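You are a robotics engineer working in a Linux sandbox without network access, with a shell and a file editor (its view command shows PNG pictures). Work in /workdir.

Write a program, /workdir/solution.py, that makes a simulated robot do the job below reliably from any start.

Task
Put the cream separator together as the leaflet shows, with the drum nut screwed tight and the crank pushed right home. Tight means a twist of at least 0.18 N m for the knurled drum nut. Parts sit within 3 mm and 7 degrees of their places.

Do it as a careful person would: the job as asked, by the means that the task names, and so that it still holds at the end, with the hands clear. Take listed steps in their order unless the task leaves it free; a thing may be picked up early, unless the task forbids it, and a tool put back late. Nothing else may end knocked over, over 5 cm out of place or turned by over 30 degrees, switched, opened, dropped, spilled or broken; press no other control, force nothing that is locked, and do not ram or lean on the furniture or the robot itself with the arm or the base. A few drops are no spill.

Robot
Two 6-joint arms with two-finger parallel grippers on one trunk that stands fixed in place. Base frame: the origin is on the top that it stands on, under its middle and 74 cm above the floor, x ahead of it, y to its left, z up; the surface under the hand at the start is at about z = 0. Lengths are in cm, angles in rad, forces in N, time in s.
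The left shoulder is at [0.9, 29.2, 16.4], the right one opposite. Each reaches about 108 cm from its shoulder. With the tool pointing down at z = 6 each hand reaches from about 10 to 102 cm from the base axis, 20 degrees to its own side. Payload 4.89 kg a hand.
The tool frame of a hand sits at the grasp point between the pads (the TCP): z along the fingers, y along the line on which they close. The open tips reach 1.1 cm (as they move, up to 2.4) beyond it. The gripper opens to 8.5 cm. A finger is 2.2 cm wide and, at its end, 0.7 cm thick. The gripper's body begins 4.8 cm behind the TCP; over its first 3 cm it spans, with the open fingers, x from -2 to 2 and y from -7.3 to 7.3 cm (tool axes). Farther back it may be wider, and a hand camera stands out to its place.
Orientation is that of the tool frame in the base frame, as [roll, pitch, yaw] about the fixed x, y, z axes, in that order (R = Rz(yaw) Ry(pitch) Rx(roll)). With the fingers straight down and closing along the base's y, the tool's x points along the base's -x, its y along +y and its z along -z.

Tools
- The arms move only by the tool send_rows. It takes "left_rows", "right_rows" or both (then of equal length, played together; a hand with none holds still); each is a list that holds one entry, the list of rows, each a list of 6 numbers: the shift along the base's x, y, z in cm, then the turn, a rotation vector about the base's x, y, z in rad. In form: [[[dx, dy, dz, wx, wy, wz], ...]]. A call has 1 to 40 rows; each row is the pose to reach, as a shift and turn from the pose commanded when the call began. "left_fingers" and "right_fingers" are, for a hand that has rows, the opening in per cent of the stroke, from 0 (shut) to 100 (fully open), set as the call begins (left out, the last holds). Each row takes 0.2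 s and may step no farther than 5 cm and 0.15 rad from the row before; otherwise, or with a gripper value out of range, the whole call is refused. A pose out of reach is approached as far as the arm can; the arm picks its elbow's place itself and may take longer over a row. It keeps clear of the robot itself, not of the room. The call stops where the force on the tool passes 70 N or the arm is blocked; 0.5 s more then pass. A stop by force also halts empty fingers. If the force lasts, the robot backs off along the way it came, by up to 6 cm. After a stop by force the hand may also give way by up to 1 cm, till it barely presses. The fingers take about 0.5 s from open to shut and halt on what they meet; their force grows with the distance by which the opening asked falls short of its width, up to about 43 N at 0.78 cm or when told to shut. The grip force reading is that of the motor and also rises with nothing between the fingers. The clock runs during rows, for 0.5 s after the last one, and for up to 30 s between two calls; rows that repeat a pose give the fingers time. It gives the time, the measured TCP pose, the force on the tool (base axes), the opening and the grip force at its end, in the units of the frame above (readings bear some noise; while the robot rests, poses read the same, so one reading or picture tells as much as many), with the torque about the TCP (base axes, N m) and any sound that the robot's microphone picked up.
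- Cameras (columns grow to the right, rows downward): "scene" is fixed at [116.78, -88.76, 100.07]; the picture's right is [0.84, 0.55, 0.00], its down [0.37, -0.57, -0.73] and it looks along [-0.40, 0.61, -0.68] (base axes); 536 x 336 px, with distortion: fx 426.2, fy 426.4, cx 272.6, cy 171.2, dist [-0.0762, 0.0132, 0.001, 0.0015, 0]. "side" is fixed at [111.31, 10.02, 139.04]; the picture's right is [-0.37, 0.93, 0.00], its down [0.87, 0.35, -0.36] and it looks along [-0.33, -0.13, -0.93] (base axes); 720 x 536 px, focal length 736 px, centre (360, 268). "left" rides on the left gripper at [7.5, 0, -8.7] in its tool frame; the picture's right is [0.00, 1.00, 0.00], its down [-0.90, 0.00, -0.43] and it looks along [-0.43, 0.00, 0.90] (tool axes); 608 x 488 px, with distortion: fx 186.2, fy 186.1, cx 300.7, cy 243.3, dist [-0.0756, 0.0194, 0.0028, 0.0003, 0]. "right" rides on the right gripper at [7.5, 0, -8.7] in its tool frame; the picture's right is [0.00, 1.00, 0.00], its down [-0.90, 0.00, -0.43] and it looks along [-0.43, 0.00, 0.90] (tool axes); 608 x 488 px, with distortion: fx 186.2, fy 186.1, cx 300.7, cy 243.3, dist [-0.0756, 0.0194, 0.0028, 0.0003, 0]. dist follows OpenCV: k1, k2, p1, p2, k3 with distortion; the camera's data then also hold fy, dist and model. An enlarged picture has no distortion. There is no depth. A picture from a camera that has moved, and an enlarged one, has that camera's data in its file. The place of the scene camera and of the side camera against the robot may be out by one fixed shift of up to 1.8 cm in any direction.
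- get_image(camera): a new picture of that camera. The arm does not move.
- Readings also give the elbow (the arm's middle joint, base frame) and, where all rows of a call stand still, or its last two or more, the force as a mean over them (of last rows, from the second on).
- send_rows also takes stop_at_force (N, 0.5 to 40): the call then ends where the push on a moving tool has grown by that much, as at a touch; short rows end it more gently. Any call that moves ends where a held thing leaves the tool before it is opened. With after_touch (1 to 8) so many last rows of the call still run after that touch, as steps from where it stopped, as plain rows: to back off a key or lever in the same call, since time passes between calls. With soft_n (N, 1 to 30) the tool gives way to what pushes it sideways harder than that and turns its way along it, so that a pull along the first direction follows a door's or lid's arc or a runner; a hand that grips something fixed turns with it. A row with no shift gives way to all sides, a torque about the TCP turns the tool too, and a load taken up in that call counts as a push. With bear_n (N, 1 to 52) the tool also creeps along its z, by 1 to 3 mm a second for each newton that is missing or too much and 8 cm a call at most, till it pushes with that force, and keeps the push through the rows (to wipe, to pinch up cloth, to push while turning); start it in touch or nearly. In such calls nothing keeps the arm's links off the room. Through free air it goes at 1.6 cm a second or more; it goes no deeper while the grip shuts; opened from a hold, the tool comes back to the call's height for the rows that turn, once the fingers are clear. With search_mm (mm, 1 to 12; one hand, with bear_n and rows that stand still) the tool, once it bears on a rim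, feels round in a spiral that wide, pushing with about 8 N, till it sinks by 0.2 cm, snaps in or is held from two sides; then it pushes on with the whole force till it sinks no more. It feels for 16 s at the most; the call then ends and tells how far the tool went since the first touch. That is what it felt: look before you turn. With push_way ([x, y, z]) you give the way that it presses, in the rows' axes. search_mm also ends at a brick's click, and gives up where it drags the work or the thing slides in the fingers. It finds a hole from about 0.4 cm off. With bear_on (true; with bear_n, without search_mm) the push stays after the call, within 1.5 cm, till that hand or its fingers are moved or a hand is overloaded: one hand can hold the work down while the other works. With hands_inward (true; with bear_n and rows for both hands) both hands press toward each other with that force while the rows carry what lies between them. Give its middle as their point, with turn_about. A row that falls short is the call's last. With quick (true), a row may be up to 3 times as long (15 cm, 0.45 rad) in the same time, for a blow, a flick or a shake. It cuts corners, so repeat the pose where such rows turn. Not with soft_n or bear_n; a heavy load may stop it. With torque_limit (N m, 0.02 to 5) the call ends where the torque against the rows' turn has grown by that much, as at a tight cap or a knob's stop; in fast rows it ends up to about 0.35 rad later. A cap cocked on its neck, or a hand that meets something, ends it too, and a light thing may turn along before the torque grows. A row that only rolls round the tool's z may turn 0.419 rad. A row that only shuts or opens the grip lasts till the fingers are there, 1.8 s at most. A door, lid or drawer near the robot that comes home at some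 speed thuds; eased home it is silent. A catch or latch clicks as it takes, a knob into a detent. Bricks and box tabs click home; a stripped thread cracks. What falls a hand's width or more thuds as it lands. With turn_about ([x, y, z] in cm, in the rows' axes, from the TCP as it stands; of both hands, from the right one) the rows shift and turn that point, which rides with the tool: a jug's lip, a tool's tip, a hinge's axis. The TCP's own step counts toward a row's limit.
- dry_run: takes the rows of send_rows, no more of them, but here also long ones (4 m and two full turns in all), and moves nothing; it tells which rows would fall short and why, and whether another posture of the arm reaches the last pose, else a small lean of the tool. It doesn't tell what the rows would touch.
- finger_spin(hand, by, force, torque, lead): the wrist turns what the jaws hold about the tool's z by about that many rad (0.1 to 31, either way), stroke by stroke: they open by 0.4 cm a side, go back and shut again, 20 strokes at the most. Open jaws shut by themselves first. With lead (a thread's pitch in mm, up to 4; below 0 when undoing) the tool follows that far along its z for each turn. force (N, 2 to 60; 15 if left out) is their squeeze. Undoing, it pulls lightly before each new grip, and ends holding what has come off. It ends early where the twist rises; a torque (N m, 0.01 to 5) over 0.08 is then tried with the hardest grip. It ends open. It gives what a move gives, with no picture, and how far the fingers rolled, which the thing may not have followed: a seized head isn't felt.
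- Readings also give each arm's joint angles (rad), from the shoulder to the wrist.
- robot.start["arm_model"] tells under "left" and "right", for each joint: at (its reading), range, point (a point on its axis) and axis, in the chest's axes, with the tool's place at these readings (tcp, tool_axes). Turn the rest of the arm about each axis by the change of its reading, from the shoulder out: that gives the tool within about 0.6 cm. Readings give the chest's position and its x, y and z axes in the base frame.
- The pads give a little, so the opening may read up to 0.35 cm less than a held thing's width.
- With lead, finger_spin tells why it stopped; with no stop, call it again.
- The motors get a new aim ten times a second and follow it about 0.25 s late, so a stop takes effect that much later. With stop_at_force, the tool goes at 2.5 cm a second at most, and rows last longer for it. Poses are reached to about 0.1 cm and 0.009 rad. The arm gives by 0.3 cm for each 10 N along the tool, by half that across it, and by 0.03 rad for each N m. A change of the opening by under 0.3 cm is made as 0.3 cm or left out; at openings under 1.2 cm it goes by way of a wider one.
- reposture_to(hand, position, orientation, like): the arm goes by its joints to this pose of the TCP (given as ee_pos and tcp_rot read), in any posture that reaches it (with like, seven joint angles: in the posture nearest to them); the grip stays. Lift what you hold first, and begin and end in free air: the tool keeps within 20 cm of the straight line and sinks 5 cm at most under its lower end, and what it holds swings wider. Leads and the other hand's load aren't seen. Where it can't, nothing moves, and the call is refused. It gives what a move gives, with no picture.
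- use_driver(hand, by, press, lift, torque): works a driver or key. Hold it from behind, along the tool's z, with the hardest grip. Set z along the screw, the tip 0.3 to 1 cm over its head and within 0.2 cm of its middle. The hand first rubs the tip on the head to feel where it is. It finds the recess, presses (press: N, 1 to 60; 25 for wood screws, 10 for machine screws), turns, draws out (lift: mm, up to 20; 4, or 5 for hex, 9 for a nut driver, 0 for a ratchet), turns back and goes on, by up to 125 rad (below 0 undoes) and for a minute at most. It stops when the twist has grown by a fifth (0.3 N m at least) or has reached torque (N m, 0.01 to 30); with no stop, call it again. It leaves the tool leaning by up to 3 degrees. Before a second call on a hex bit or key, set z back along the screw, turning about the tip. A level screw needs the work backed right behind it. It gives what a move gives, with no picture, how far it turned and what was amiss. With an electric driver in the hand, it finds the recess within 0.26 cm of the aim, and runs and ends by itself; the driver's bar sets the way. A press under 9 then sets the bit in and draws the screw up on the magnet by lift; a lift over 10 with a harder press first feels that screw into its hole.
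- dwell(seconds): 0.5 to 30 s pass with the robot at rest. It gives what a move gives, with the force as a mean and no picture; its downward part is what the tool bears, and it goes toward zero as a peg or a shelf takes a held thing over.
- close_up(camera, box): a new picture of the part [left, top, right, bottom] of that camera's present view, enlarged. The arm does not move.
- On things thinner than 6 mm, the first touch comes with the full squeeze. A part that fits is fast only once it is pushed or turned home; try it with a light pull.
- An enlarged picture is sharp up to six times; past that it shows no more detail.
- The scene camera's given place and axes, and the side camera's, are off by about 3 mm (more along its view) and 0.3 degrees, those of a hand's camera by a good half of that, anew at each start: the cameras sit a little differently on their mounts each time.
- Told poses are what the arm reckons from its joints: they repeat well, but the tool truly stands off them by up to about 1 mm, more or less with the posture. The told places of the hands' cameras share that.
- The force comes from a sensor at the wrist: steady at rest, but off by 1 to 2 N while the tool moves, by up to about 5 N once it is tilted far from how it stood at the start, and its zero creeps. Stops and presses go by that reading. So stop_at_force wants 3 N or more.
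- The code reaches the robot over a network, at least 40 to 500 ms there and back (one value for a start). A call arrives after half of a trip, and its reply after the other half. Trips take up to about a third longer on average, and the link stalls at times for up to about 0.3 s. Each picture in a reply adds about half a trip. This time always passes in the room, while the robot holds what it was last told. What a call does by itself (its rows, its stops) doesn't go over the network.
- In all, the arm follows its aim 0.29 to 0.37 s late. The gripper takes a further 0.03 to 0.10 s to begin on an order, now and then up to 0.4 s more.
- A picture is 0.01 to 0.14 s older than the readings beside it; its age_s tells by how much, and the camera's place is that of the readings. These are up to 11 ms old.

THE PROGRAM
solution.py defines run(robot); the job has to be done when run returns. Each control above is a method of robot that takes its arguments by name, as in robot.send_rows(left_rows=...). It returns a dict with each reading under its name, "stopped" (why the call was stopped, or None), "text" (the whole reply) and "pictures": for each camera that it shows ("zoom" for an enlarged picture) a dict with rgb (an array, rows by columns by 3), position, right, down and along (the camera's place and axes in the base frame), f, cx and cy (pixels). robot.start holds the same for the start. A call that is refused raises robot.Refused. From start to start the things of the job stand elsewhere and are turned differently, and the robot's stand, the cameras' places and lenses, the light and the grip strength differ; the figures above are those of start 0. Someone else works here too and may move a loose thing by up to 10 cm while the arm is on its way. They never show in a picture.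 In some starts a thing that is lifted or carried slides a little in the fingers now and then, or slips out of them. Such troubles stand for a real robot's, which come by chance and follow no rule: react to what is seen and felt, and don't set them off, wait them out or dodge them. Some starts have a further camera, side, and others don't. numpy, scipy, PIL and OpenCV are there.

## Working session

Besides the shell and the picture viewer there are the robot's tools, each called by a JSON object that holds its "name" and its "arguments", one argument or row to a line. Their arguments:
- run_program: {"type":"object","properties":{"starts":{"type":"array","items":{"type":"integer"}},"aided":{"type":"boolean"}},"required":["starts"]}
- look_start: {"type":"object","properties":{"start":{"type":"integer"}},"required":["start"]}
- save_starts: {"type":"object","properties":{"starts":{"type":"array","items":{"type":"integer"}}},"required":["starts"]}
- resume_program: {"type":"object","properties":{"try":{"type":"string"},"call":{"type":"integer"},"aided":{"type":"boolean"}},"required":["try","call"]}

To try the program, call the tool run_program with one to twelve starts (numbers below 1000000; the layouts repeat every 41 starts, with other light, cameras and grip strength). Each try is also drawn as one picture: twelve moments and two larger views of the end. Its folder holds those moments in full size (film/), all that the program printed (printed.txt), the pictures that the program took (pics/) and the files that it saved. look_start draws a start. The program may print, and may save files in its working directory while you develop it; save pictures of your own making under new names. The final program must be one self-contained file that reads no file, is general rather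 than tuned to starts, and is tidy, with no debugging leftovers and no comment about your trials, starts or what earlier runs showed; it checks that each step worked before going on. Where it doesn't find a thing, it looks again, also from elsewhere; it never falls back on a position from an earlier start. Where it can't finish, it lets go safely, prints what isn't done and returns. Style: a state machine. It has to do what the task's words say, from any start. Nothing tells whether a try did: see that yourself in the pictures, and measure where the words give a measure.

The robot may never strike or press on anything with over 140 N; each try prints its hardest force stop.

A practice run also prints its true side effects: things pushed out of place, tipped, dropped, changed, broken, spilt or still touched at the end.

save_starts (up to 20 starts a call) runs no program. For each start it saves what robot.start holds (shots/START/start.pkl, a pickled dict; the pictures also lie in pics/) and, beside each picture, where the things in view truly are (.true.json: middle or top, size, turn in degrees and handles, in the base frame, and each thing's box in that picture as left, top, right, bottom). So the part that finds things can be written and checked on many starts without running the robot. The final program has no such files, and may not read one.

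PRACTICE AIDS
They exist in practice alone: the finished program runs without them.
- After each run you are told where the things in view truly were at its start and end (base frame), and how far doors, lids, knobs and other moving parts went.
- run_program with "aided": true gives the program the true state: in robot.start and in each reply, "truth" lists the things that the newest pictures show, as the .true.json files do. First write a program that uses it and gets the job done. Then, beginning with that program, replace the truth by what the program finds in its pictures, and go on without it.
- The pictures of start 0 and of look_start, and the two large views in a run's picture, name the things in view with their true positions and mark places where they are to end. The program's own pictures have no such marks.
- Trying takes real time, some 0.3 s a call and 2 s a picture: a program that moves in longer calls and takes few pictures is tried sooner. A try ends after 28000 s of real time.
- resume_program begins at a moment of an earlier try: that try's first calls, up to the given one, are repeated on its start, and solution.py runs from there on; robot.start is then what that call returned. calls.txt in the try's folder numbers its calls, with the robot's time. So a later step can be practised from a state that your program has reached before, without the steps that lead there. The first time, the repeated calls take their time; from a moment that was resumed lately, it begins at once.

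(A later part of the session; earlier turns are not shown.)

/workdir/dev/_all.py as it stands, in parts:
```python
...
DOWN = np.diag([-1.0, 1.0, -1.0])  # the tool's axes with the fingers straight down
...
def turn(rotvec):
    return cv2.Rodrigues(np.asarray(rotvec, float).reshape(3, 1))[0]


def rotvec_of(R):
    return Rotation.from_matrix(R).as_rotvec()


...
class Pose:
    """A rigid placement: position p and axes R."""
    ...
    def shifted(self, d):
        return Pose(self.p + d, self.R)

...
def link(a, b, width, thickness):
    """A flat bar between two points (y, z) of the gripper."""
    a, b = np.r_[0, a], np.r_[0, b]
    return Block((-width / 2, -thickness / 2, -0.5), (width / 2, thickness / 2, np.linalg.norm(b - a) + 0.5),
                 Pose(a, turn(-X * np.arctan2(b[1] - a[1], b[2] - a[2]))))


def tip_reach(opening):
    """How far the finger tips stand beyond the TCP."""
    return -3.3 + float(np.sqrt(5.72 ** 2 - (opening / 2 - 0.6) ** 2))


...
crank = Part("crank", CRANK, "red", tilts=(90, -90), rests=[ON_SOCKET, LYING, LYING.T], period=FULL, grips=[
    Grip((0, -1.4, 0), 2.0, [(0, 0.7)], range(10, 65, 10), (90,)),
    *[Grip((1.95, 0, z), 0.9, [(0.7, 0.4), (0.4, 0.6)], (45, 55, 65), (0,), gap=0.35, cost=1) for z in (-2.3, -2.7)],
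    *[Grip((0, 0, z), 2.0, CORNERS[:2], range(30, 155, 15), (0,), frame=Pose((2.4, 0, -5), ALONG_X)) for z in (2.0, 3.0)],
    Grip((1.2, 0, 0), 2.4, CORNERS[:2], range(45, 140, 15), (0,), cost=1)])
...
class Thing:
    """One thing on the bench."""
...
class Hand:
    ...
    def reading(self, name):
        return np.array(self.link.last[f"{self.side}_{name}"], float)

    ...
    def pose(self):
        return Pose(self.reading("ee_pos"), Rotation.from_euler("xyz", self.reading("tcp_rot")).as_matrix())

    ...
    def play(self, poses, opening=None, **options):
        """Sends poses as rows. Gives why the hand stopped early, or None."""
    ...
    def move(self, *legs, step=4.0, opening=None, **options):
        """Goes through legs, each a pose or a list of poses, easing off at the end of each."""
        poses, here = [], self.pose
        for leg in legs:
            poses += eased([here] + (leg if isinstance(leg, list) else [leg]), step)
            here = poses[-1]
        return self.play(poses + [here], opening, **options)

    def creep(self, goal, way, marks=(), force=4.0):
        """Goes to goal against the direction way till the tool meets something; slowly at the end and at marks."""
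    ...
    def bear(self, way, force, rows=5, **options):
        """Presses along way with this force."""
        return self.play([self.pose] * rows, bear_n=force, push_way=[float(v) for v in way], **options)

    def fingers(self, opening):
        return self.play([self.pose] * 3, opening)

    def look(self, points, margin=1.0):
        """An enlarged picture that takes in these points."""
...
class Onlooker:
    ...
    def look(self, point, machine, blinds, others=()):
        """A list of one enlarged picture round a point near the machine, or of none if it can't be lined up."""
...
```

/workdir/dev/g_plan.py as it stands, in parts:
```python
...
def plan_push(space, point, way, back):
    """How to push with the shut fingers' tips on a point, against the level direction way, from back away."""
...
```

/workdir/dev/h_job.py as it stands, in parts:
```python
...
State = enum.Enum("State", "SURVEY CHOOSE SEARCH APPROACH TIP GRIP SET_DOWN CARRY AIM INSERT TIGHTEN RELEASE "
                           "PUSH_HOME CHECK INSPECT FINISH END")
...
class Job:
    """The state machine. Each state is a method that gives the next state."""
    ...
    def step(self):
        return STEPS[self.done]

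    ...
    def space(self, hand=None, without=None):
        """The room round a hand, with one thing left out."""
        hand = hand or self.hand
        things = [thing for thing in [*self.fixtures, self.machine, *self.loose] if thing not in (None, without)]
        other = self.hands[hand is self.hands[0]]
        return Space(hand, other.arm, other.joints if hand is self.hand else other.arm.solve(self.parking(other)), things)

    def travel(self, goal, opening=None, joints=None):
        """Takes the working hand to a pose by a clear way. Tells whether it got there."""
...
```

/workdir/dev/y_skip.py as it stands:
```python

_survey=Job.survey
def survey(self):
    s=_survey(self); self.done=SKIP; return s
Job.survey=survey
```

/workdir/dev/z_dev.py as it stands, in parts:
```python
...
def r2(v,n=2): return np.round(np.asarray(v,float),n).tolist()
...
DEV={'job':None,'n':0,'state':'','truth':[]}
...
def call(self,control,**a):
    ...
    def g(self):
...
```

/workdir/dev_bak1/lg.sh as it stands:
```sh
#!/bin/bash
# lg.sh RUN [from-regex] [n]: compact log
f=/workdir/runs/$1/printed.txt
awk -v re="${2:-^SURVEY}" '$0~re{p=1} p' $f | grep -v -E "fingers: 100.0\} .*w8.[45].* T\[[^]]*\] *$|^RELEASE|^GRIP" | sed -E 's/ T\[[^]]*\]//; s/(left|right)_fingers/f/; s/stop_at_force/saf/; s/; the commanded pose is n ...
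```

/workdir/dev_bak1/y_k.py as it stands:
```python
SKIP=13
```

```bash
cd /workdir; ls runs | tail -8; cat dev/lg.sh dev/fl.sh; ls runs/033*; for d in runs/033*; do echo == $d; grep -n -A60 '^GRIP crank' $d/log.txt | cut -c1-260 | head -70; done
```

```text
031_start28
031_start3
031_start34
032_start0
032_start3
032_start34
033_start0
033_start34
#!/bin/bash
# lg.sh RUN [from-regex] [n]: compact log
f=/workdir/runs/$1/log.txt
awk -v re="${2:-^SURVEY}" '$0~re{p=1} p' $f | grep -v -E "fingers: 100.0\} .*w8.[45].* T\[[^]]*\] *$|^RELEASE|^GRIP" | sed -E 's/ T\[[^]]*\]//; s/(left|right)_fingers/f/; s/stop_at_force/saf/; s/; the commanded pose is now.*//; s/, /,/g; s/^ +/ /' | cut -c1-${W:-190} | head -${3:-60}
#!/bin/bash
# filter for logs on stdin
grep -v -E "^RELEASE|fit machine s[0-9.]+ n[0-9]+ d\[0.0, 0.0, 0.0\]" | sed -E 's/ T\[[^]]*\]//; s/(left|right)_fingers/f/; s/stop_at_force/saf/; s/; the commanded pose is now.*//; s/, /,/g; s/^ +/ /; s/hardest press of base.*//' | cut -c1-${W:-190}
runs/033_start0:
calls.txt
film
film.png
found.pkl
log.txt
o000_approach_crank.jpg
o001_approach_crank.jpg
o002_aim_stand.jpg
o003_aim_crank.jpg
o004_check_crank.jpg
o005_check_stand.jpg
o006_check_stand.jpg
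o007_inspect_crank.jpg
o008_inspect_stand.jpg
o009_inspect_stand.jpg
o010_inspect_crank.jpg
o011_inspect_crank.jpg
o012_inspect_crank.jpg
o013_inspect_crank.jpg
o014_inspect_crank.jpg
pics
printed.txt
solution.py

runs/033_start34:
calls.txt
film
film.png
found.pkl
log.txt
o000_approach_crank.jpg
o001_approach_crank.jpg
o002_aim_stand.jpg
o003_aim_crank.jpg
o004_check_crank.jpg
o005_check_stand.jpg
o006_check_stand.jpg
o007_inspect_crank.jpg
o008_inspect_stand.jpg
o009_inspect_stand.jpg
o010_inspect_crank.jpg
o011_inspect_crank.jpg
o012_inspect_crank.jpg
o013_inspect_crank.jpg
o014_inspect_crank.jpg
pics
printed.txt
solution.py
== runs/033_start0
29:GRIP crank right t=134 c55
30-    c56  {right_fingers: 18.82} -> [49.92, -13.38, 7.68] w1.61 F[-0.1, 0.2, -0.7] T[-0.04, 0.01, 0.03]  
31-    c57  {right_fingers: 18.82} -> [50.02, -14.92, 7.18] w1.61 F[-1.0, 0.2, -0.5] T[-0.05, -0.09, 0.06]  
32-    c58  {stop_at_force: 4.0} -> [48.41, -14.99, 3.55] w1.61 F[-1.0, 0.1, -0.6] T[-0.02, -0.09, 0.05]  
33-    c59  {right_fingers: 0.0} -> [48.41, -14.99, 3.56] w0.88 F[-0.9, 0.1, -0.5] T[-0.02, -0.08, 0.07]  
34-CARRY crank right t=153 c60
35-      plan right cost 0.93 lean 65 [52.95, -1.55, 5.53] j [0.4, 1.1, 0.8, 0.8, 1.3, 0.1] cpu 0.2
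36-AIM crank right t=162 c62
37-      fit stand s0.26 n566 d[-0.14, 0.04, -0.03] -> [50.23, 10.21, -0.04] y-86 t0.0 err [-0.12, 0.06, 0.0] t0 #2
38-      onlook 1 [-0.54, -0.22, -0.07] s0.37 n209 cpu2.2
39-      fit crank s0.61 n223 d[-0.17, 0.05, -0.18] -> [51.01, -2.03, 7.33] y-86 t0.4 err [-0.14, -0.02, -0.17] t0 #3
40-INSERT crank right t=162 c65
41-    c66  {stop_at_force: 4.0} -> [53.0, -2.46, 5.55] w0.88 F[-2.6, 1.2, -3.7] T[-0.08, 0.21, 0.26] load [50.92, -0.66, 7.33] y-86 t0.4 
42-    c67  {bear_n: 8.0, search_mm: 3.0} -> [52.9, -0.38, 5.51] w0.88 F[-2.2, -1.9, -4.0] T[-0.05, 0.21, 0.25] load [50.79, 1.39, 7.29] y-86 t0.5 the right tool went since the first touch: [-0.12, 2.03, -0.07] | stopped in row 5 (right hand): it sank and bear
43-RELEASE crank right t=172 c67
44-    c68  {right_fingers: 18.82} -> [52.9, -0.58, 5.49] w1.50 F[-1.7, -4.9, -2.0] T[-0.03, 0.14, 0.29] load [50.79, 1.19, 7.28] y-86 t0.5 
45-PUSH_HOME crank right t=176 c69
46-    c70  {right_fingers: 0.0} -> [51.36, -5.57, 8.8] w0.00 F[-1.2, 0.0, 0.5] T[-0.09, -0.17, -0.04]  
47-    c71  {stop_at_force: 5.0} -> [51.2, -3.14, 8.87] w0.00 F[-1.4, -1.0, 0.4] T[-0.07, -0.22, -0.09]  
48-    c72  {bear_n: 5.0} -> [51.16, -3.13, 8.87] w0.00 F[1.4, -4.4, 0.5] T[-0.15, -0.2, -0.15]  
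49-PUSH 5 short -0.09 [('separator stand', [50.5, 7.9, 5.2], -86.0, 0), ('separator crank', [51.1, -1.9, 5.0], -86.0, 0)]
50-    c74  {bear_n: 10.0} -> [51.16, -3.13, 8.88] w0.00 F[0.3, -9.3, 0.6] T[-0.22, -0.25, -0.14]  
51-PUSH 10 short -0.09 [('separator stand', [50.5, 7.9, 5.2], -86.0, 0), ('separator crank', [51.1, -1.9, 5.0], -86.0, 0)]
52-    c76  {bear_n: 15.0} -> [51.16, -3.13, 8.88] w0.00 F[-0.8, -14.5, 2.6] T[-0.21, -0.23, -0.11]  
53-PUSH 15 short -0.09 [('separator stand', [50.5, 7.9, 5.2], -86.0, 0), ('separator crank', [51.1, -1.9, 5.0], -86.0, 0)]
54-    c78  {bear_n: 20.0} -> [51.15, -3.12, 8.89] w0.00 F[0.3, -18.8, 2.6] T[-0.3, -0.18, -0.18]  
55-PUSH 20 short -0.10 [('separator stand', [50.5, 7.9, 5.2], -86.0, 0), ('separator crank', [51.1, -1.9, 5.0], -87.0, 0)]
56-    c80  {bear_n: 25.0} -> [51.15, -3.12, 8.9] w0.00 F[-0.6, -24.1, 2.5] T[-0.35, -0.25, -0.15]  
57-PUSH 25 short -0.10 [('separator stand', [50.5, 7.9, 5.2], -86.0, 0), ('separator crank', [51.1, -1.9, 5.0], -87.0, 0)]
58-    c82  {bear_n: 30.0} -> [51.12, -2.57, 8.94] w0.00 F[-0.3, -21.7, 3.2] T[-0.33, -0.14, -0.13]  
59-PUSH 30 short -0.65 [('separator stand', [50.5, 8.5, 5.2], -86.0, 0), ('separator crank', [51.1, -1.3, 5.0], -87.0, 0)]
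60-    c84  {bear_n: 40.0} -> [50.98, -1.31, 8.99] w0.00 F[-0.3, -22.0, 4.0] T[-0.33, -0.1, -0.1]  
61-PUSH 40 short -1.92 [('separator stand', [50.4, 9.7, 5.2], -86.0, 0), ('separator crank', [50.9, -0.1, 5.0], -88.0, 0)]
62-    c86  {bear_n: 50.0} -> [50.98, 0.44, 8.97] w0.00 F[-0.4, -23.7, 5.3] T[-0.32, -0.2, -0.13]  
63-PUSH 50 short -3.66 [('separator stand', [50.3, 11.5, 5.2], -86.0, 0), ('separator crank', [50.9, 1.7, 5.0], -88.0, 0)]
64-CHECK crank right t=205 c88
65-      onlook 0 [-0.54, -0.22, -0.07] s0.00 n0 cpu0.1
66-      fit crank s0.23 n175 d[0.1, 0.17, 0.08] -> [50.92, 1.59, 7.54] y-91 t1.5 err [0.03, -2.24, 0.28] t4 #4
67-      fit stand s0.10 n246 d[0.0, 0.0, 0.0] -> [50.23, 10.21, -0.04] y-86 t0.0 err [0.08, -3.54, 0.0] t0 #5
68-      fit stand s0.11 n228 d[0.0, 0.0, 0.0] -> [50.23, 10.21, -0.04] y-86 t0.0 err [0.08, -3.54, 0.0] t0 #6
69-INSPECT crank right t=205 c90
70-    c91  {right_fingers: 100.0} -> [50.84, 1.4, 14.28] w8.50 F[-0.1, -0.1, 0.1] T[0.03, -0.01, 0.02]  
71-    c93  {right_fingers: 100.0} -> [50.75, 1.39, 14.24] w8.50 F[0.2, -0.2, 0.2] T[0.02, 0.03, 0.01]  
72-    c95  {right_fingers: 100.0} -> [50.86, 1.46, 14.2] w8.50 F[0.0, -0.1, 0.1] T[0.0, 0.01, 0.02]  
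73-    c96  {right_fingers: 100.0} -> [50.87, 1.46, 14.19] w8.50 F[0.3, 0.1, 0.0] T[0.0, 0.05, 0.03]  
74-      onlook 0 [-0.54, -0.22, -0.07] s0.00 n0 cpu0.1
75-      fit crank s0.08 n527 d[0.04, -0.1, -0.06] -> [50.85, 1.32, 7.39] y-88 t0.8 err [-0.23, -2.77, 0.09] t5 #7
76-      fit stand s0.08 n585 d[0.0, 0.0, 0.0] -> [50.23, 10.21, -0.04] y-86 t0.0 err [0.08, -3.54, 0.0] t0 #8
77-      fit stand s0.05 n412 d[0.0, 0.0, 0.0] -> [50.23, 10.21, -0.04] y-86 t0.0 err [0.08, -3.54, 0.0] t0 #9
78-      fit crank s0.11 n581 d[-0.1, 0.17, -0.18] -> [50.74, 1.29, 7.28] y-86 t4.4 err [-0.02, -2.79, -0.0] t5 #10
79-      fit crank s0.07 n636 d[0.33, -0.21, 0.12] -> [51.21, 0.32, 7.57] y-93 t2.7 err [-0.24, -3.83, 0.35] t5 #11
80-      fit crank s0.05 n627 d[0.25, -0.18, -0.3] -> [51.17, -0.25, 7.16] y-86 t9.0 err [-0.16, -4.24, -0.28] t5 #12
81-      fit crank s0.09 n555 d[-0.01, -0.06, -0.38] -> [50.95, -0.73, 7.07] y-89 t2.2 err [-0.07, -4.85, -0.21] t5 #13
82-      fit crank s0.06 n688 d[-0.56, 0.26, 0.66] -> [50.44, -1.01, 8.11] y-83 t5.0 err [-0.17, -5.1, 0.88] t5 #14
83-crank: it doesn't sit in its place
84-CHOOSE crank right t=223 c98
85-      plan right cost 0.93 lean 66 [52.97, -1.57, 5.66] j [0.4, 1.1, 0.8, 0.8, 1.3, 0.1] cpu 0.0
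86-SEARCH crank right t=223 c98
87-    c99  {right_fingers: 100.0} -> [56.96, -32.02, 42.07] w8.50 F[0.2, 0.2, -0.1] T[-0.03, 0.05, 0.02]  
88-    c104  {right_fingers: 100.0} -> [53.04, -8.97, 42.01] w8.50 F[-0.1, -0.1, -0.2] T[0.03, -0.01, 0.02]  
89-    c110  {left_fingers: 100.0} -> [57.03, 32.02, 41.95] w8.50 F[0.1, -0.3, 0.9] T[0.04, 0.02, 0.01]  
== runs/033_start34
29:GRIP crank right t=122 c54
30-    c55  {right_fingers: 18.82} -> [55.79, -9.76, 7.26] w1.55 F[-1.1, -0.7, 1.5] T[0.05, -0.22, -0.04]  
31-    c56  {stop_at_force: 4.0} -> [53.43, -9.81, 3.97] w1.55 F[-1.1, -1.1, 1.8] T[0.11, -0.27, -0.08]  
32-    c57  {right_fingers: 0.0} -> [53.43, -9.81, 3.96] w0.88 F[-1.0, -0.9, 2.0] T[0.13, -0.27, -0.08]  
33-CARRY crank right t=134 c58
34-      plan right cost 1.02 lean 55 [53.82, -0.25, 5.75] j [0.3, 0.8, 1.2, 1.2, 1.0, -2.7] cpu 0.2
35-AIM crank right t=142 c59
36-      fit stand s0.31 n312 d[-0.24, 0.13, 0.07] -> [56.15, 11.72, 0.07] y-112 t0.0 err [-0.38, 0.23, 0.12] t0 #2
37-      onlook 1 [-0.51, 0.8, -0.79] s0.51 n249 cpu3.2
38-      fit crank s0.67 n283 d[-0.36, 0.21, 0.1] -> [51.38, 0.39, 7.6] y-111 t1.8 err [-0.24, 0.18, 0.02] t1 #3
39-INSERT crank right t=142 c62
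40-    c63  {stop_at_force: 4.0} -> [54.03, -0.1, 5.58] w0.88 F[-2.2, -0.6, 1.1] T[-0.08, -0.33, -0.13] load [52.52, 2.68, 7.51] y-112 t0.2 
41-RELEASE crank right t=150 c63
42-    c64  {right_fingers: 18.82} -> [54.03, -0.1, 5.57] w1.60 F[-1.9, -0.8, 1.6] T[-0.08, -0.3, -0.14] load [52.53, 2.68, 7.5] y-112 t0.2 
43-PUSH_HOME crank right t=154 c65
44-    c66  {right_fingers: 0.0} -> [50.22, -2.93, 8.88] w0.00 F[-0.5, 1.0, -0.3] T[-0.13, -0.04, -0.04]  
45-    c67  {stop_at_force: 5.0} -> [51.21, -0.78, 8.91] w0.00 F[-0.8, -1.6, -0.9] T[-0.12, -0.06, -0.05]  
46-    c68  {bear_n: 5.0} -> [51.23, -0.74, 8.92] w0.00 F[-0.6, -3.5, -0.8] T[-0.19, -0.07, -0.11]  
47-PUSH 5 short -0.06 [('separator stand', [55.7, 9.4, 5.2], -112.0, 0), ('separator crank', [51.9, 0.3, 5.0], -113.0, 0)]
48-    c70  {bear_n: 10.0} -> [51.23, -0.73, 8.92] w0.00 F[-2.5, -8.7, -0.1] T[-0.24, -0.03, -0.1]  
49-PUSH 10 short -0.07 [('separator stand', [55.7, 9.4, 5.2], -112.0, 0), ('separator crank', [51.9, 0.3, 5.0], -113.0, 0)]
50-    c72  {bear_n: 15.0} -> [51.19, -0.72, 8.94] w0.00 F[-5.2, -13.6, 0.4] T[-0.32, -0.03, -0.09]  
51-PUSH 15 short -0.06 [('separator stand', [55.7, 9.4, 5.2], -112.0, 0), ('separator crank', [51.9, 0.3, 5.0], -113.0, 0)]
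52-    c74  {bear_n: 20.0} -> [51.19, -0.72, 8.95] w0.00 F[-7.3, -17.4, 0.5] T[-0.32, -0.03, -0.12]  
53-PUSH 20 short -0.06 [('separator stand', [55.7, 9.4, 5.2], -112.0, 0), ('separator crank', [51.9, 0.3, 5.0], -113.0, 0)]
54-    c76  {bear_n: 25.0} -> [51.24, -0.61, 8.99] w0.00 F[-9.5, -20.5, 2.6] T[-0.4, 0.01, -0.13]  
55-PUSH 25 short -0.18 [('separator stand', [55.7, 9.5, 5.2], -113.0, 0), ('separator crank', [51.9, 0.4, 5.0], -113.0, 0)]
56-    c78  {bear_n: 30.0} -> [51.44, -0.14, 9.05] w0.00 F[-9.5, -20.2, 4.1] T[-0.3, 0.01, -0.11]  
57-PUSH 30 short -0.69 [('separator stand', [55.9, 10.0, 5.2], -113.0, 0), ('separator crank', [52.1, 0.9, 5.0], -113.0, 0)]
58-    c80  {bear_n: 40.0} -> [51.85, 0.84, 9.07] w0.00 F[-9.5, -21.0, 5.0] T[-0.32, -0.04, -0.16]  
59-PUSH 40 short -1.75 [('separator stand', [56.3, 10.9, 5.2], -113.0, 0), ('separator crank', [52.4, 1.9, 5.0], -115.0, 0)]
60-    c82  {bear_n: 50.0} -> [52.43, 2.29, 9.16] w0.00 F[-10.5, -22.9, 6.8] T[-0.3, -0.05, -0.17]  
61-PUSH 50 short -3.32 [('separator stand', [56.8, 12.4, 5.2], -113.0, 0), ('separator crank', [52.8, 3.3, 5.0], -116.0, 0)]
62-CHECK crank right t=182 c84
63-      onlook 0 [-0.51, 0.8, -0.79] s0.00 n0 cpu0.1
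64-      fit crank s0.19 n141 d[0.06, 0.05, 0.0] -> [52.93, 3.61, 7.57] y-114 t1.6 err [-0.75, -1.48, 0.16] t2 #4
65-      fit stand s0.05 n247 d[0.0, 0.0, 0.0] -> [56.15, 11.72, 0.07] y-112 t0.0 err [-1.48, -2.77, 0.12] t0 #5
66-      fit stand s0.06 n228 d[0.0, 0.0, 0.0] -> [56.15, 11.72, 0.07] y-112 t0.0 err [-1.48, -2.77, 0.12] t0 #6
67-INSPECT crank right t=182 c86
68-    c87  {right_fingers: 100.0} -> [52.79, 3.58, 14.25] w8.53 F[0.6, -0.1, -0.6] T[0.0, 0.09, -0.01]  
69-    c89  {right_fingers: 100.0} -> [52.87, 3.56, 14.34] w8.53 F[-0.2, -0.2, 0.0] T[0.01, -0.04, 0.01]  
70-    c91  {right_fingers: 100.0} -> [52.9, 3.58, 14.4] w8.53 F[-0.2, -0.3, -0.4] T[0.04, -0.03, 0.0]  
71-    c92  {right_fingers: 100.0} -> [52.91, 3.59, 14.39] w8.53 F[-0.1, -0.1, -0.4] T[0.0, -0.03, 0.0]  
72-      onlook 0 [-0.51, 0.8, -0.79] s0.00 n0 cpu0.1
73-      fit crank s0.08 n571 d[0.07, 0.29, -0.07] -> [52.94, 3.85, 7.5] y-109 t2.4 err [-1.55, -1.33, 0.9] t17 #7
74-      fit stand s0.08 n666 d[0.0, 0.0, 0.0] -> [56.15, 11.72, 0.07] y-112 t0.0 err [-1.58, -2.77, 0.12] t0 #8
75-      fit stand s0.07 n473 d[0.0, 0.0, 0.0] -> [56.15, 11.72, 0.07] y-112 t0.0 err [-1.58, -2.77, 0.12] t0 #9
76-      fit crank s0.08 n539 d[0.29, 0.07, -0.59] -> [53.05, 3.35, 6.99] y-109 t3.6 err [-1.48, -1.78, 0.34] t17 #10
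77-      fit crank s0.08 n551 d[0.31, -0.38, -0.75] -> [52.85, 2.34, 6.82] y-114 t3.9 err [-1.85, -2.62, 0.07] t17 #11
78-      fit crank s0.04 n604 d[-0.01, 0.27, 0.11] -> [52.31, 2.43, 7.68] y-111 t6.7 err [-1.91, -2.58, 0.79] t17 #12
79-      fit crank s0.05 n659 d[-0.18, 0.32, 0.02] -> [51.91, 1.93, 7.59] y-109 t7.0 err [-2.68, -3.04, 0.81] t17 #13
80-      fit crank s0.04 n659 d[-0.19, 0.13, -0.07] -> [51.68, 1.18, 7.5] y-109 t3.7 err [-2.79, -4.16, 1.11] t17 #14
81-crank: it doesn't sit in its place
82-CHOOSE crank right t=198 c94
83-      plan right cost 1.02 lean 57 [53.93, -0.33, 5.63] j [0.3, 0.8, 1.2, 1.2, 1.0, -2.7] cpu 0.0
84-SEARCH crank right t=198 c94
85-    c95  {right_fingers: 100.0} -> [56.95, -32.04, 42.02] w8.53 F[0.0, 0.4, -0.2] T[-0.07, 0.02, 0.01]  
86-    c100  {right_fingers: 100.0} -> [53.03, -8.99, 42.03] w8.53 F[0.1, -0.6, 0.2] T[0.09, 0.02, -0.01]  
87-    c106  {left_fingers: 100.0} -> [56.98, 32.06, 42.0] w8.53 F[-0.7, -0.1, 0.0] T[0.02, -0.1, 0.01]  
88-    c111  {left_fingers: 100.0} -> [53.02, 8.93, 42.05] w8.53 F[-0.1, 0.4, 0.0] T[-0.05, -0.02, 0.01]  
89-crank: not found
```

```bash
cd /workdir; ls runs/033_start34/film runs/033_start34/pics | head -70; cat runs/033_start34/calls.txt | sed -n 60,90p | cut -c1-200; cat dev/ut.py; cat dev/e20.py
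```

```text
runs/033_start34/film:
00_0s.png
01_25s.png
02_45s.png
03_75s.png
04_134s.png
05_170s.png
06_204s.png
07_332s.png
08_458s.png
09_590s.png
10_693s.png
11_926s.png

runs/033_start34/pics:
000_left.json
000_left.png
000_right.json
000_right.png
000_scene.json
000_scene.png
000_side.json
000_side.png
004_zoom.json
004_zoom.png
006_zoom.json
006_zoom.png
008_zoom.json
008_zoom.png
009_zoom.json
009_zoom.png
010_zoom.json
010_zoom.png
012_zoom.json
012_zoom.png
013_zoom.json
013_zoom.png
014_zoom.json
014_zoom.png
015_zoom.json
015_zoom.png
019_zoom.json
019_zoom.png
020_zoom.json
020_zoom.png
021_zoom.json
021_zoom.png
022_zoom.json
022_zoom.png
025_zoom.json
025_zoom.png
026_zoom.json
026_zoom.png
027_zoom.json
027_zoom.png
028_zoom.json
028_zoom.png
032_zoom.json
032_zoom.png
035_zoom.json
035_zoom.png
037_zoom.json
037_zoom.png
040_zoom.json
040_zoom.png
043_zoom.json
043_zoom.png
045_zoom.json
045_zoom.png
049_zoom.json
60 141.8 s close_up
61 142.1 s close_up
62 145.6 s close_up
63 150.3 s send_rows
64 151.9 s send_rows
65 153.9 s send_rows
66 159.7 s send_rows
67 163.9 s send_rows
68 165.7 s send_rows
69 165.8 s close_up
70 167.7 s send_rows
71 167.8 s close_up
72 169.7 s send_rows
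73 169.8 s close_up
74 171.7 s send_rows
75 171.8 s close_up
76 173.7 s send_rows
77 174.0 s close_up
78 175.8 s send_rows
79 176.0 s close_up
80 177.9 s send_rows
81 178.0 s close_up
82 179.9 s send_rows
83 180.0 s close_up
84 181.7 s send_rows
85 181.8 s close_up
86 182.0 s close_up
87 186.5 s send_rows
88 186.7 s close_up
89 190.9 s send_rows
90 191.0 s close_up
import json,glob,cv2,numpy as np,sys,os
def load(path):
    d=json.load(open(path.replace('.png','.json')))
    for k in ('position','right','down','along','dist'):
        if k in d: d[k]=np.array(d[k],float)
    d['rgb']=cv2.imread(path)[:,:,::-1].copy(); return d
def montage(ims,cols,size=None):
    if size: ims=[cv2.resize(i,size,interpolation=cv2.INTER_AREA) for i in ims]
    H=max(i.shape[0] for i in ims); W=max(i.shape[1] for i in ims)
    rows=(len(ims)+cols-1)//cols
    o=np.zeros((rows*H,cols*W,3),np.uint8)
    for k,i in enumerate(ims):
        if i.ndim==2: i=cv2.cvtColor(i,cv2.COLOR_GRAY2BGR)
        o[k//cols*H:k//cols*H+i.shape[0],k%cols*W:k%cols*W+i.shape[1]]=i
    return o
if __name__=='__main__':
    out=sys.argv[1]; cols=int(sys.argv[2]); sc=float(sys.argv[3]); ims=[]
    for f in sys.argv[4:]:
        i=cv2.imread(f); i=cv2.resize(i,None,fx=sc,fy=sc,interpolation=cv2.INTER_AREA if sc<1 else cv2.INTER_CUBIC)
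        cv2.putText(i,os.path.basename(f)[:-4],(3,14),0,0.45,(0,255,255),1); ims.append(i)
    cv2.imwrite(out,montage(ims,cols))
def ray(p,u,v):
    d=p['along']+p['right']*(u-p['cx'])/p['f']+p['down']*(v-p['cy'])/p['f']; return d/np.linalg.norm(d)
def tri(*a):
    A=np.zeros((3,3)); b=np.zeros(3)
    for p,u,v in a:
        d=ray(p,u,v); M=np.eye(3)-np.outer(d,d); A+=M; b+=M@p['position']
    return np.linalg.solve(A,b)
def onz(p,u,v,z):
    d=ray(p,u,v); return p['position']+d*(z-p['position'][2])/d[2]
def lib(*files):
    ns={}
    exec(compile('\n'.join(open('/workdir/dev/'+f).read() for f in files),'/workdir/dev/_all.py','exec'),ns)
    open('/workdir/dev/_all.py','w').write('\n'.join(open('/workdir/dev/'+f).read() for f in files))
    return ns
def overlay(view,items,others=(),up=1,col=(0,255,0),step=None):
    im=cv2.resize(view.rgb[:,:,::-1],None,fx=up,fy=up,interpolation=cv2.INTER_CUBIC)
    for shape,pose in items:
        pts,_=shape.edges(pose,view.eye,step or max(6/view.scale(pose(shape.middle)),0.12),[o for o in others if o[0] is not shape])
        for u,v in view.project(pose(pts)):
            if abs(u)<5000 and abs(v)<5000: cv2.circle(im,(int(((u+.5)*up-.5)*16),int(((v+.5)*up-.5)*16)),16,col,-1,cv2.LINE_AA,4)
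    return im

import sys
def run(robot):
    sys.stdout=open('log.txt','w')
    J=Job(robot); DEV['job']=J; R,L=J.hands; DEV['truth']=T0=robot.start['truth']
    def tr(name,near):
        T=sorted([t for t in DEV['truth'] if t['name']==name],key=lambda t:np.linalg.norm(np.array(t['centre'])-near))
        return (T[0]['centre'],T[0]['tilt']) if T else None
    C=np.array(tr('drum seal',0)[0]); ask={35.9:5.85,44.4:5.6,39.4:5.85,34.4:5.7}.get(C[0],0); print(C,ask)
    discs=[np.array(t['centre']) for t in T0 if t['name']=='cone disc' and abs(t['centre'][2]-2.5)<.05]
    J.hand=L; L.move(J.parking(L)); J.hand=h=R
    def st(tag,name):
        h.look([h.pose(Z*1.8)],4); t=tr(name,h.pose.p); print(tag,r2(h.pose.p),'w',h.opening,J.link.last['right_finger_force'],'F',r2(h.force,1),t,t and r2(t[0]-h.pose.p,1),flush=True); return t
    G0=pointing_down([C[0],C[1],1.0+tip_reach(6.1)])
    h.move(G0.shifted(Z*15),G0.shifted(Z*2),opening=7.2); h.creep(G0,Z); st('at','drum seal')
    h.fingers(ask); st('grip %.2f'%ask,'drum seal')
    for dz in (.2,.4,.6,1.5,5):
        s=h.move(G0.shifted(Z*dz),step=1); st('  up %.1f %s'%(dz,s),'drum seal')
    s=h.move(G0.shifted([10,10,15]),G0.shifted(Z*2),step=3); st('  back %s'%s,'drum seal')
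    h.creep(G0,Z); h.fingers(7.2); st('  open','drum seal'); h.move(G0.shifted(Z*12))
    for k in range(10):
        C=discs[k%len(discs)]; G0=pointing_down([C[0],C[1],0.9+tip_reach(5.2)],0.78)
        h.move(G0.shifted(Z*8),G0.shifted(Z*2),opening=6.2); h.creep(G0,Z); h.fingers((4.8,4.5,0,4.9,4.7)[k%5])
        if k<5: st('disc grip','cone disc')
        s=h.move(G0.shifted(Z*2.5),step=1); s=s or h.move(G0.shifted([0,0,8]),G0.shifted([0,20,15]),step=3); st('  out %s'%s,'cone disc')
        s=h.move(G0.shifted([0,0,8]),G0.shifted(Z*3),step=3); t=st('  back %s'%s,'cone disc')
        h.creep(G0,Z); h.fingers(6.2); h.move(G0.shifted(Z*8))
    sys.stdout.flush()
```

View /workdir/runs/033_start34/film.png

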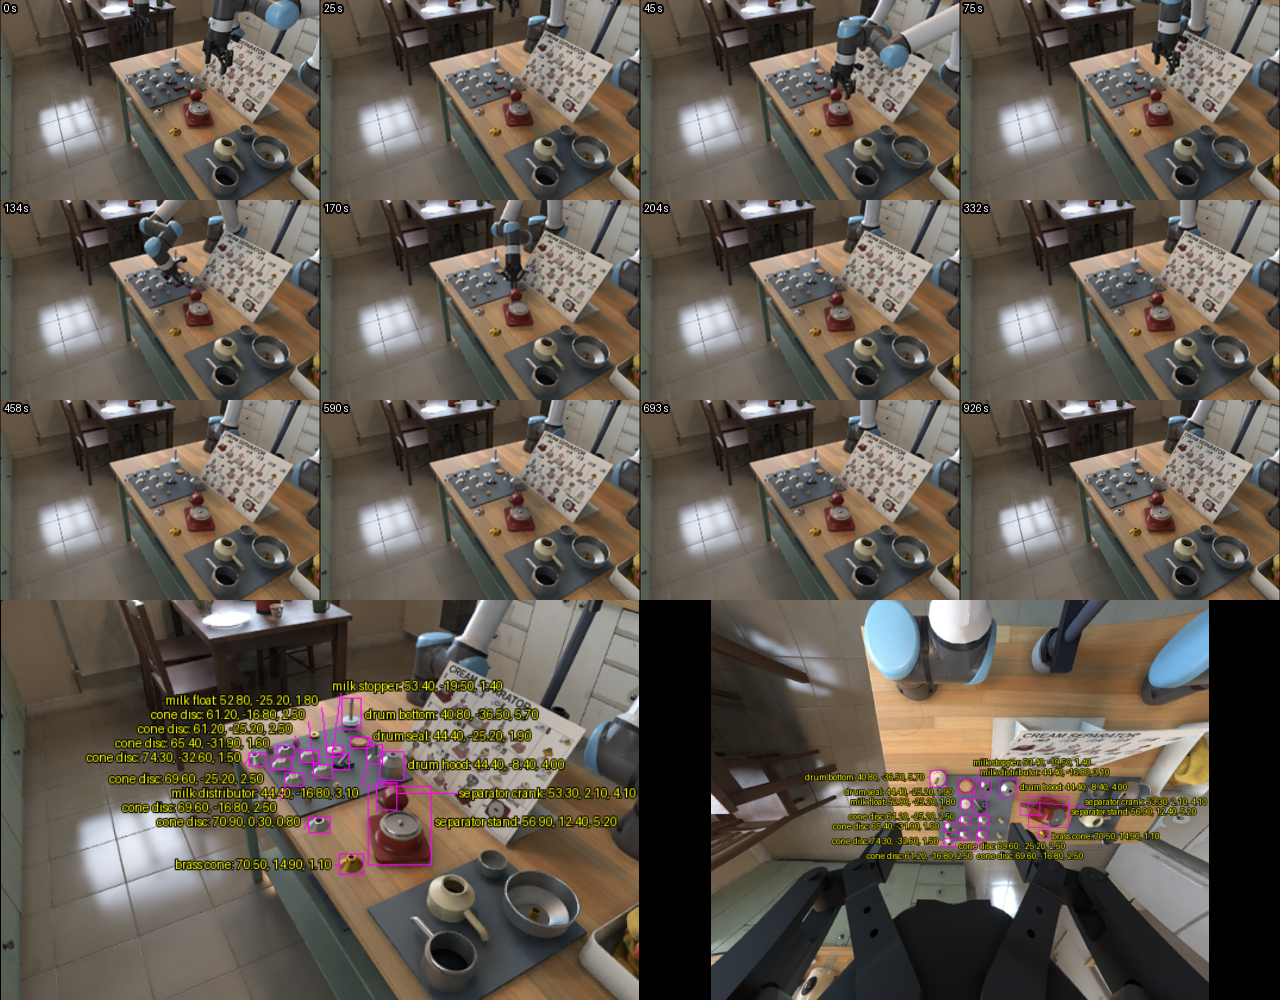

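```bash
cd /workdir/runs/033_start34/pics; ls | grep -E '^0(6|7|8|9).*png' | tr '\n' ' '; python3 /workdir/dev/ut.py /tmp/m.jpg 4 0.6 069_zoom.png 077_zoom.png 083_zoom.png 085_zoom.png 088_zoom.png 090_zoom.png 093_zoom.png 094_zoom.png
```

```text
062_zoom.png 065_zoom.png 067_zoom.png 076_zoom.png 077_zoom.png 078_zoom.png 087_zoom.png 089_zoom.png 092_zoom.png 094_zoom.png 096_zoom.png 098_zoom.png [ WARN:0@0.008] global loadsave.cpp:275 findDecoder imread_('069_zoom.png'): can't open/read file: check file path/integrity
Traceback (most recent call last):
  File "/workdir/dev/ut.py", line 19, in <module>
    i=cv2.imread(f); i=cv2.resize(i,None,fx=sc,fy=sc,interpolation=cv2.INTER_AREA if sc<1 else cv2.INTER_CUBIC)
                       ~~~~~~~~~~^^^^^^^^^^^^^^^^^^^^^^^^^^^^^^^^^^^^^^^^^^^^^^^^^^^^^^^^^^^^^^^^^^^^^^^^^^^^^^
cv2.error: OpenCV(4.12.0) /io/opencv/modules/imgproc/src/resize.cpp:4208: error: (-215:Assertion failed) !ssize.empty() in function 'resize'
```

View /tmp/m.jpg

```text
The path /tmp/m.jpg does not exist. Please provide a valid path.
```

```bash
cd /workdir/runs/033_start34/pics; ls *zoom.png | tr '\n' ' '; grep -n close_up ../calls.txt | awk '{print NR": "$0}' | sed -n 28,52p
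```

```text
004_zoom.png 006_zoom.png 008_zoom.png 009_zoom.png 010_zoom.png 012_zoom.png 013_zoom.png 014_zoom.png 015_zoom.png 019_zoom.png 020_zoom.png 021_zoom.png 022_zoom.png 025_zoom.png 026_zoom.png 027_zoom.png 028_zoom.png 032_zoom.png 035_zoom.png 037_zoom.png 040_zoom.png 043_zoom.png 045_zoom.png 049_zoom.png 052_zoom.png 054_zoom.png 057_zoom.png 059_zoom.png 062_zoom.png 065_zoom.png 067_zoom.png 076_zoom.png 077_zoom.png 078_zoom.png 087_zoom.png 089_zoom.png 092_zoom.png 094_zoom.png 096_zoom.png 098_zoom.png 100_zoom.png 103_zoom.png 105_zoom.png 106_zoom.png 108_zoom.png 111_zoom.png 114_zoom.png 115_zoom.png 118_zoom.png 119_zoom.png 120_zoom.png 121_zoom.png 123_zoom.png 124_zoom.png 125_zoom.png 126_zoom.png 130_zoom.png 131_zoom.png 132_zoom.png 133_zoom.png 135_zoom.png 136_zoom.png 137_zoom.png 138_zoom.png 141_zoom.png 142_zoom.png 143_zoom.png 144_zoom.png 146_zoom.png 147_zoom.png 148_zoom.png 149_zoom.png 153_zoom.png 154_zoom.png 155_zoom.png 156_zoom.png 158_zoom.png 159_zoom.png 160_zoom.png 161_zoom.png 164_zoom.png 165_zoom.png 166_zoom.png 167_zoom.png 169_zoom.png 170_zoom.png 171_zoom.png 172_zoom.png 176_zoom.png 177_zoom.png 178_zoom.png 179_zoom.png 181_zoom.png 182_zoom.png 183_zoom.png 184_zoom.png 187_zoom.png 188_zoom.png 189_zoom.png 190_zoom.png 192_zoom.png 193_zoom.png 194_zoom.png 195_zoom.png 199_zoom.png 200_zoom.png 201_zoom.png 202_zoom.png 204_zoom.png 205_zoom.png 206_zoom.png 207_zoom.png 210_zoom.png 211_zoom.png 212_zoom.png 213_zoom.png 215_zoom.png 216_zoom.png 217_zoom.png 218_zoom.png 222_zoom.png 223_zoom.png 224_zoom.png 225_zoom.png 227_zoom.png 228_zoom.png 229_zoom.png 230_zoom.png 233_zoom.png 234_zoom.png 235_zoom.png 236_zoom.png 238_zoom.png 239_zoom.png 240_zoom.png 241_zoom.png 245_zoom.png 246_zoom.png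 247_zoom.png 248_zoom.png 250_zoom.png 251_zoom.png 252_zoom.png 253_zoom.png 256_zoom.png 257_zoom.png 258_zoom.png 259_zoom.png 261_zoom.png 262_zoom.png 263_zoom.png 264_zoom.png 268_zoom.png 269_zoom.png 270_zoom.png 271_zoom.png 273_zoom.png 274_zoom.png 275_zoom.png 276_zoom.png 279_zoom.png 280_zoom.png 281_zoom.png 282_zoom.png 284_zoom.png 285_zoom.png 286_zoom.png 287_zoom.png 290_zoom.png 291_zoom.png 293_zoom.png 294_zoom.png 296_zoom.png 297_zoom.png 298_zoom.png 299_zoom.png 301_zoom.png 302_zoom.png 303_zoom.png 304_zoom.png 306_zoom.png 307_zoom.png 308_zoom.png 309_zoom.png 313_zoom.png 314_zoom.png 315_zoom.png 316_zoom.png 318_zoom.png 319_zoom.png 320_zoom.png 321_zoom.png 323_zoom.png 324_zoom.png 325_zoom.png 326_zoom.png 328_zoom.png 329_zoom.png 330_zoom.png 331_zoom.png 335_zoom.png 336_zoom.png 337_zoom.png 338_zoom.png 340_zoom.png 341_zoom.png 342_zoom.png 343_zoom.png 345_zoom.png 346_zoom.png 347_zoom.png 348_zoom.png 350_zoom.png 351_zoom.png 352_zoom.png 353_zoom.png 357_zoom.png 358_zoom.png 359_zoom.png 360_zoom.png 362_zoom.png 363_zoom.png 364_zoom.png 365_zoom.png 28: 48:48 80.4 s close_up
29: 50:50 82.7 s close_up
30: 52:52 118.2 s close_up
31: 54:54 122.1 s close_up
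32: 60:60 141.8 s close_up
33: 61:61 142.1 s close_up
34: 62:62 145.6 s close_up
35: 69:69 165.8 s close_up
36: 71:71 167.8 s close_up
37: 73:73 169.8 s close_up
38: 75:75 171.8 s close_up
39: 77:77 174.0 s close_up
40: 79:79 176.0 s close_up
41: 81:81 178.0 s close_up
42: 83:83 180.0 s close_up
43: 85:85 181.8 s close_up
44: 86:86 182.0 s close_up
45: 88:88 186.7 s close_up
46: 90:90 191.0 s close_up
47: 93:93 198.6 s close_up
48: 94:94 198.8 s close_up
49: 96:96 204.1 s close_up
50: 97:97 204.3 s close_up
51: 98:98 204.5 s close_up
52: 99:99 204.8 s close_up
```

```bash
cd /workdir/runs/033_start34/pics; python3 /workdir/dev/ut.py /tmp/m.jpg 4 0.6 087_zoom.png 096_zoom.png 105_zoom.png 106_zoom.png 111_zoom.png 114_zoom.png 115_zoom.png 108_zoom.png
```

```text
(no output)
```

View /tmp/m.jpg

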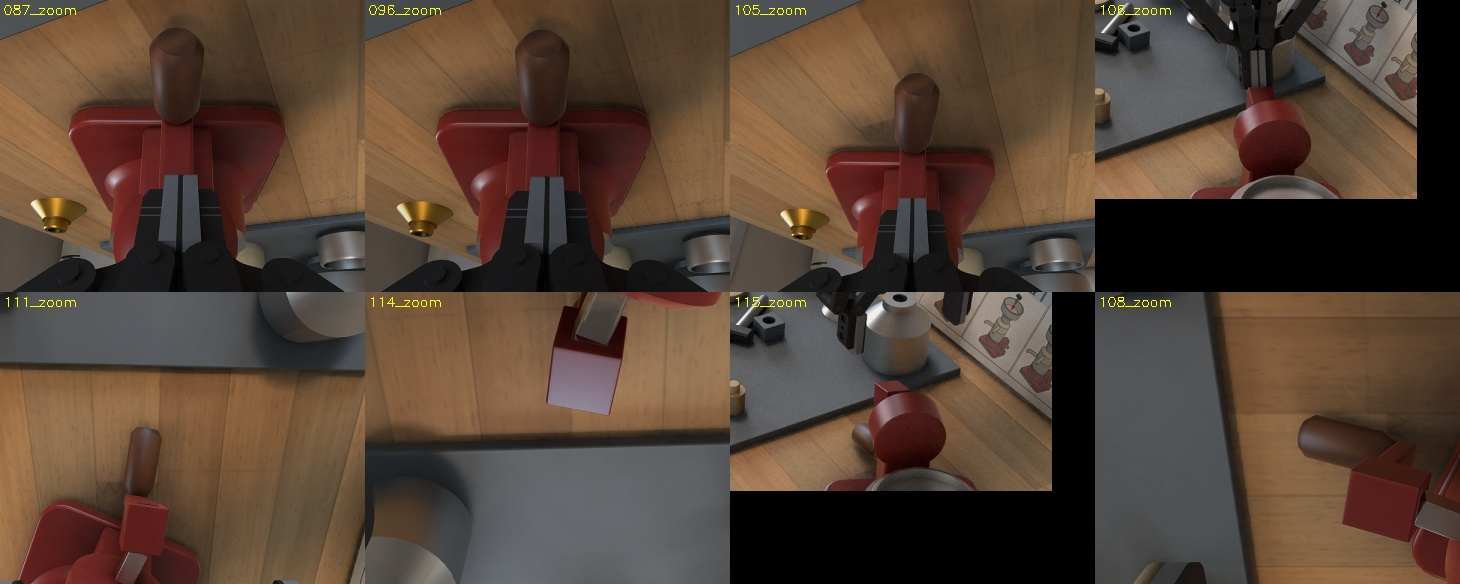

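```bash
cd /workdir/dev; cat > e21.py <<'EOF'

def push_home(self):
    hand, way, M = self.hand, self.way, self.machine.pose
    seat = M @ self.step.seat
    def st(tag):
        hand.look(seat(crank.shape.hull))
        T={t['name']:t for t in DEV['truth']}; s,c=T.get('separator stand'),T.get('separator crank')
        out=None
        if s and c: out=2.25-3.3+(np.array(c['centre'])-s['centre'])@way
        print('ST',tag,'x %.2f'%out if out else None,c and (c['centre'],c['yaw'],c['tilt']),s and s['centre'],'F',r2(hand.force,1),'w',hand.opening,hand.reading('finger_force'),flush=True)
    st('released')
    plan = plan_push(self.space(), seat(X * 2.4), way, self.step.drop + 1.2)
    self.loose.append(Thing(crank, seat.shifted(way * self.step.drop)))
    self.travel(plan.tool.shifted(way * (self.step.drop + 1.2)), 0.0, plan.joints)
    st('before')
    hand.creep(plan.tool.shifted(-way * 0.5), way, [1.5], force=5.0)
    hand.bear(-way, 15); st('15N')
    for k in range(7):
        hand.play([hand.pose.shifted(way*0.15),hand.pose.shifted(way*0.3),hand.pose.shifted(way*0.3)]); st('back %d'%k)
    self.link.call('dwell',seconds=5); st('dwell')
    hand.creep(plan.tool.shifted(-way * 0.5), way, [1.5], force=5.0)
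    hand.bear(-way, 15); st('15N')
    hand.move(hand.pose.shifted(way*2),hand.pose.shifted(way*2+Z*8),step=1.5); st('off')
    G=[M@Pose((8.9,0,7.0+tip_reach(5.5)),turn(Z*s*np.pi/2)@DOWN) for s in (1,-1)]
    G=min(G,key=lambda g:np.linalg.norm(rotvec_of(g.R@hand.pose.R.T)))
    hand.move(G.shifted(Z*8),opening=8.5); st('over')
    hand.creep(G,Z); st('round')
    hand.move(hand.pose.shifted(-way*0.4))
    for w in (6.5,5.6,5.3,5.0,0):
        hand.fingers(w); st('ask %.1f'%w)
    self.link.call('dwell',seconds=2); st('dwell')
    for w in (5.6,6.5,8.5):
        hand.fingers(w); st('ask %.1f'%w)
    self.link.call('dwell',seconds=5); st('dwell')
    hand.move(hand.pose.shifted(Z*8)); st('up')
    return State.END
Job.push_home=push_home
EOF
cat y_k.py; cat mk.sh; ./mk.sh z_dev.py y_k.py y_skip.py e21.py; cp ../pics/leaflet0.png /tmp/ 2>/dev/null; ls /workdir/pics | head; python3 -c "
import cv2; i=cv2.imread('/workdir/pics/leaflet0.png'); print(i.shape)"
```

```text
SKIP=19
#!/bin/bash
# ./mk.sh [extra dev files]; no extras = the final program
cd /workdir/dev; cat a_geom.py b_parts.py b_table.py c_vis.py f_find.py d_arm.py e_hand.py g_plan.py h_job.py "$@" > /workdir/solution.py
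python3 -m pyflakes /workdir/solution.py 2>/dev/null | head; python3 -c "import ast;ast.parse(open('/workdir/solution.py').read())"
leaflet0.png
m.png
m1.png
m2.png
m_side0.png
m_side1.png
ov0.png
ov1.png
ov2.png
ov3.png
(1230, 1900, 3)
```

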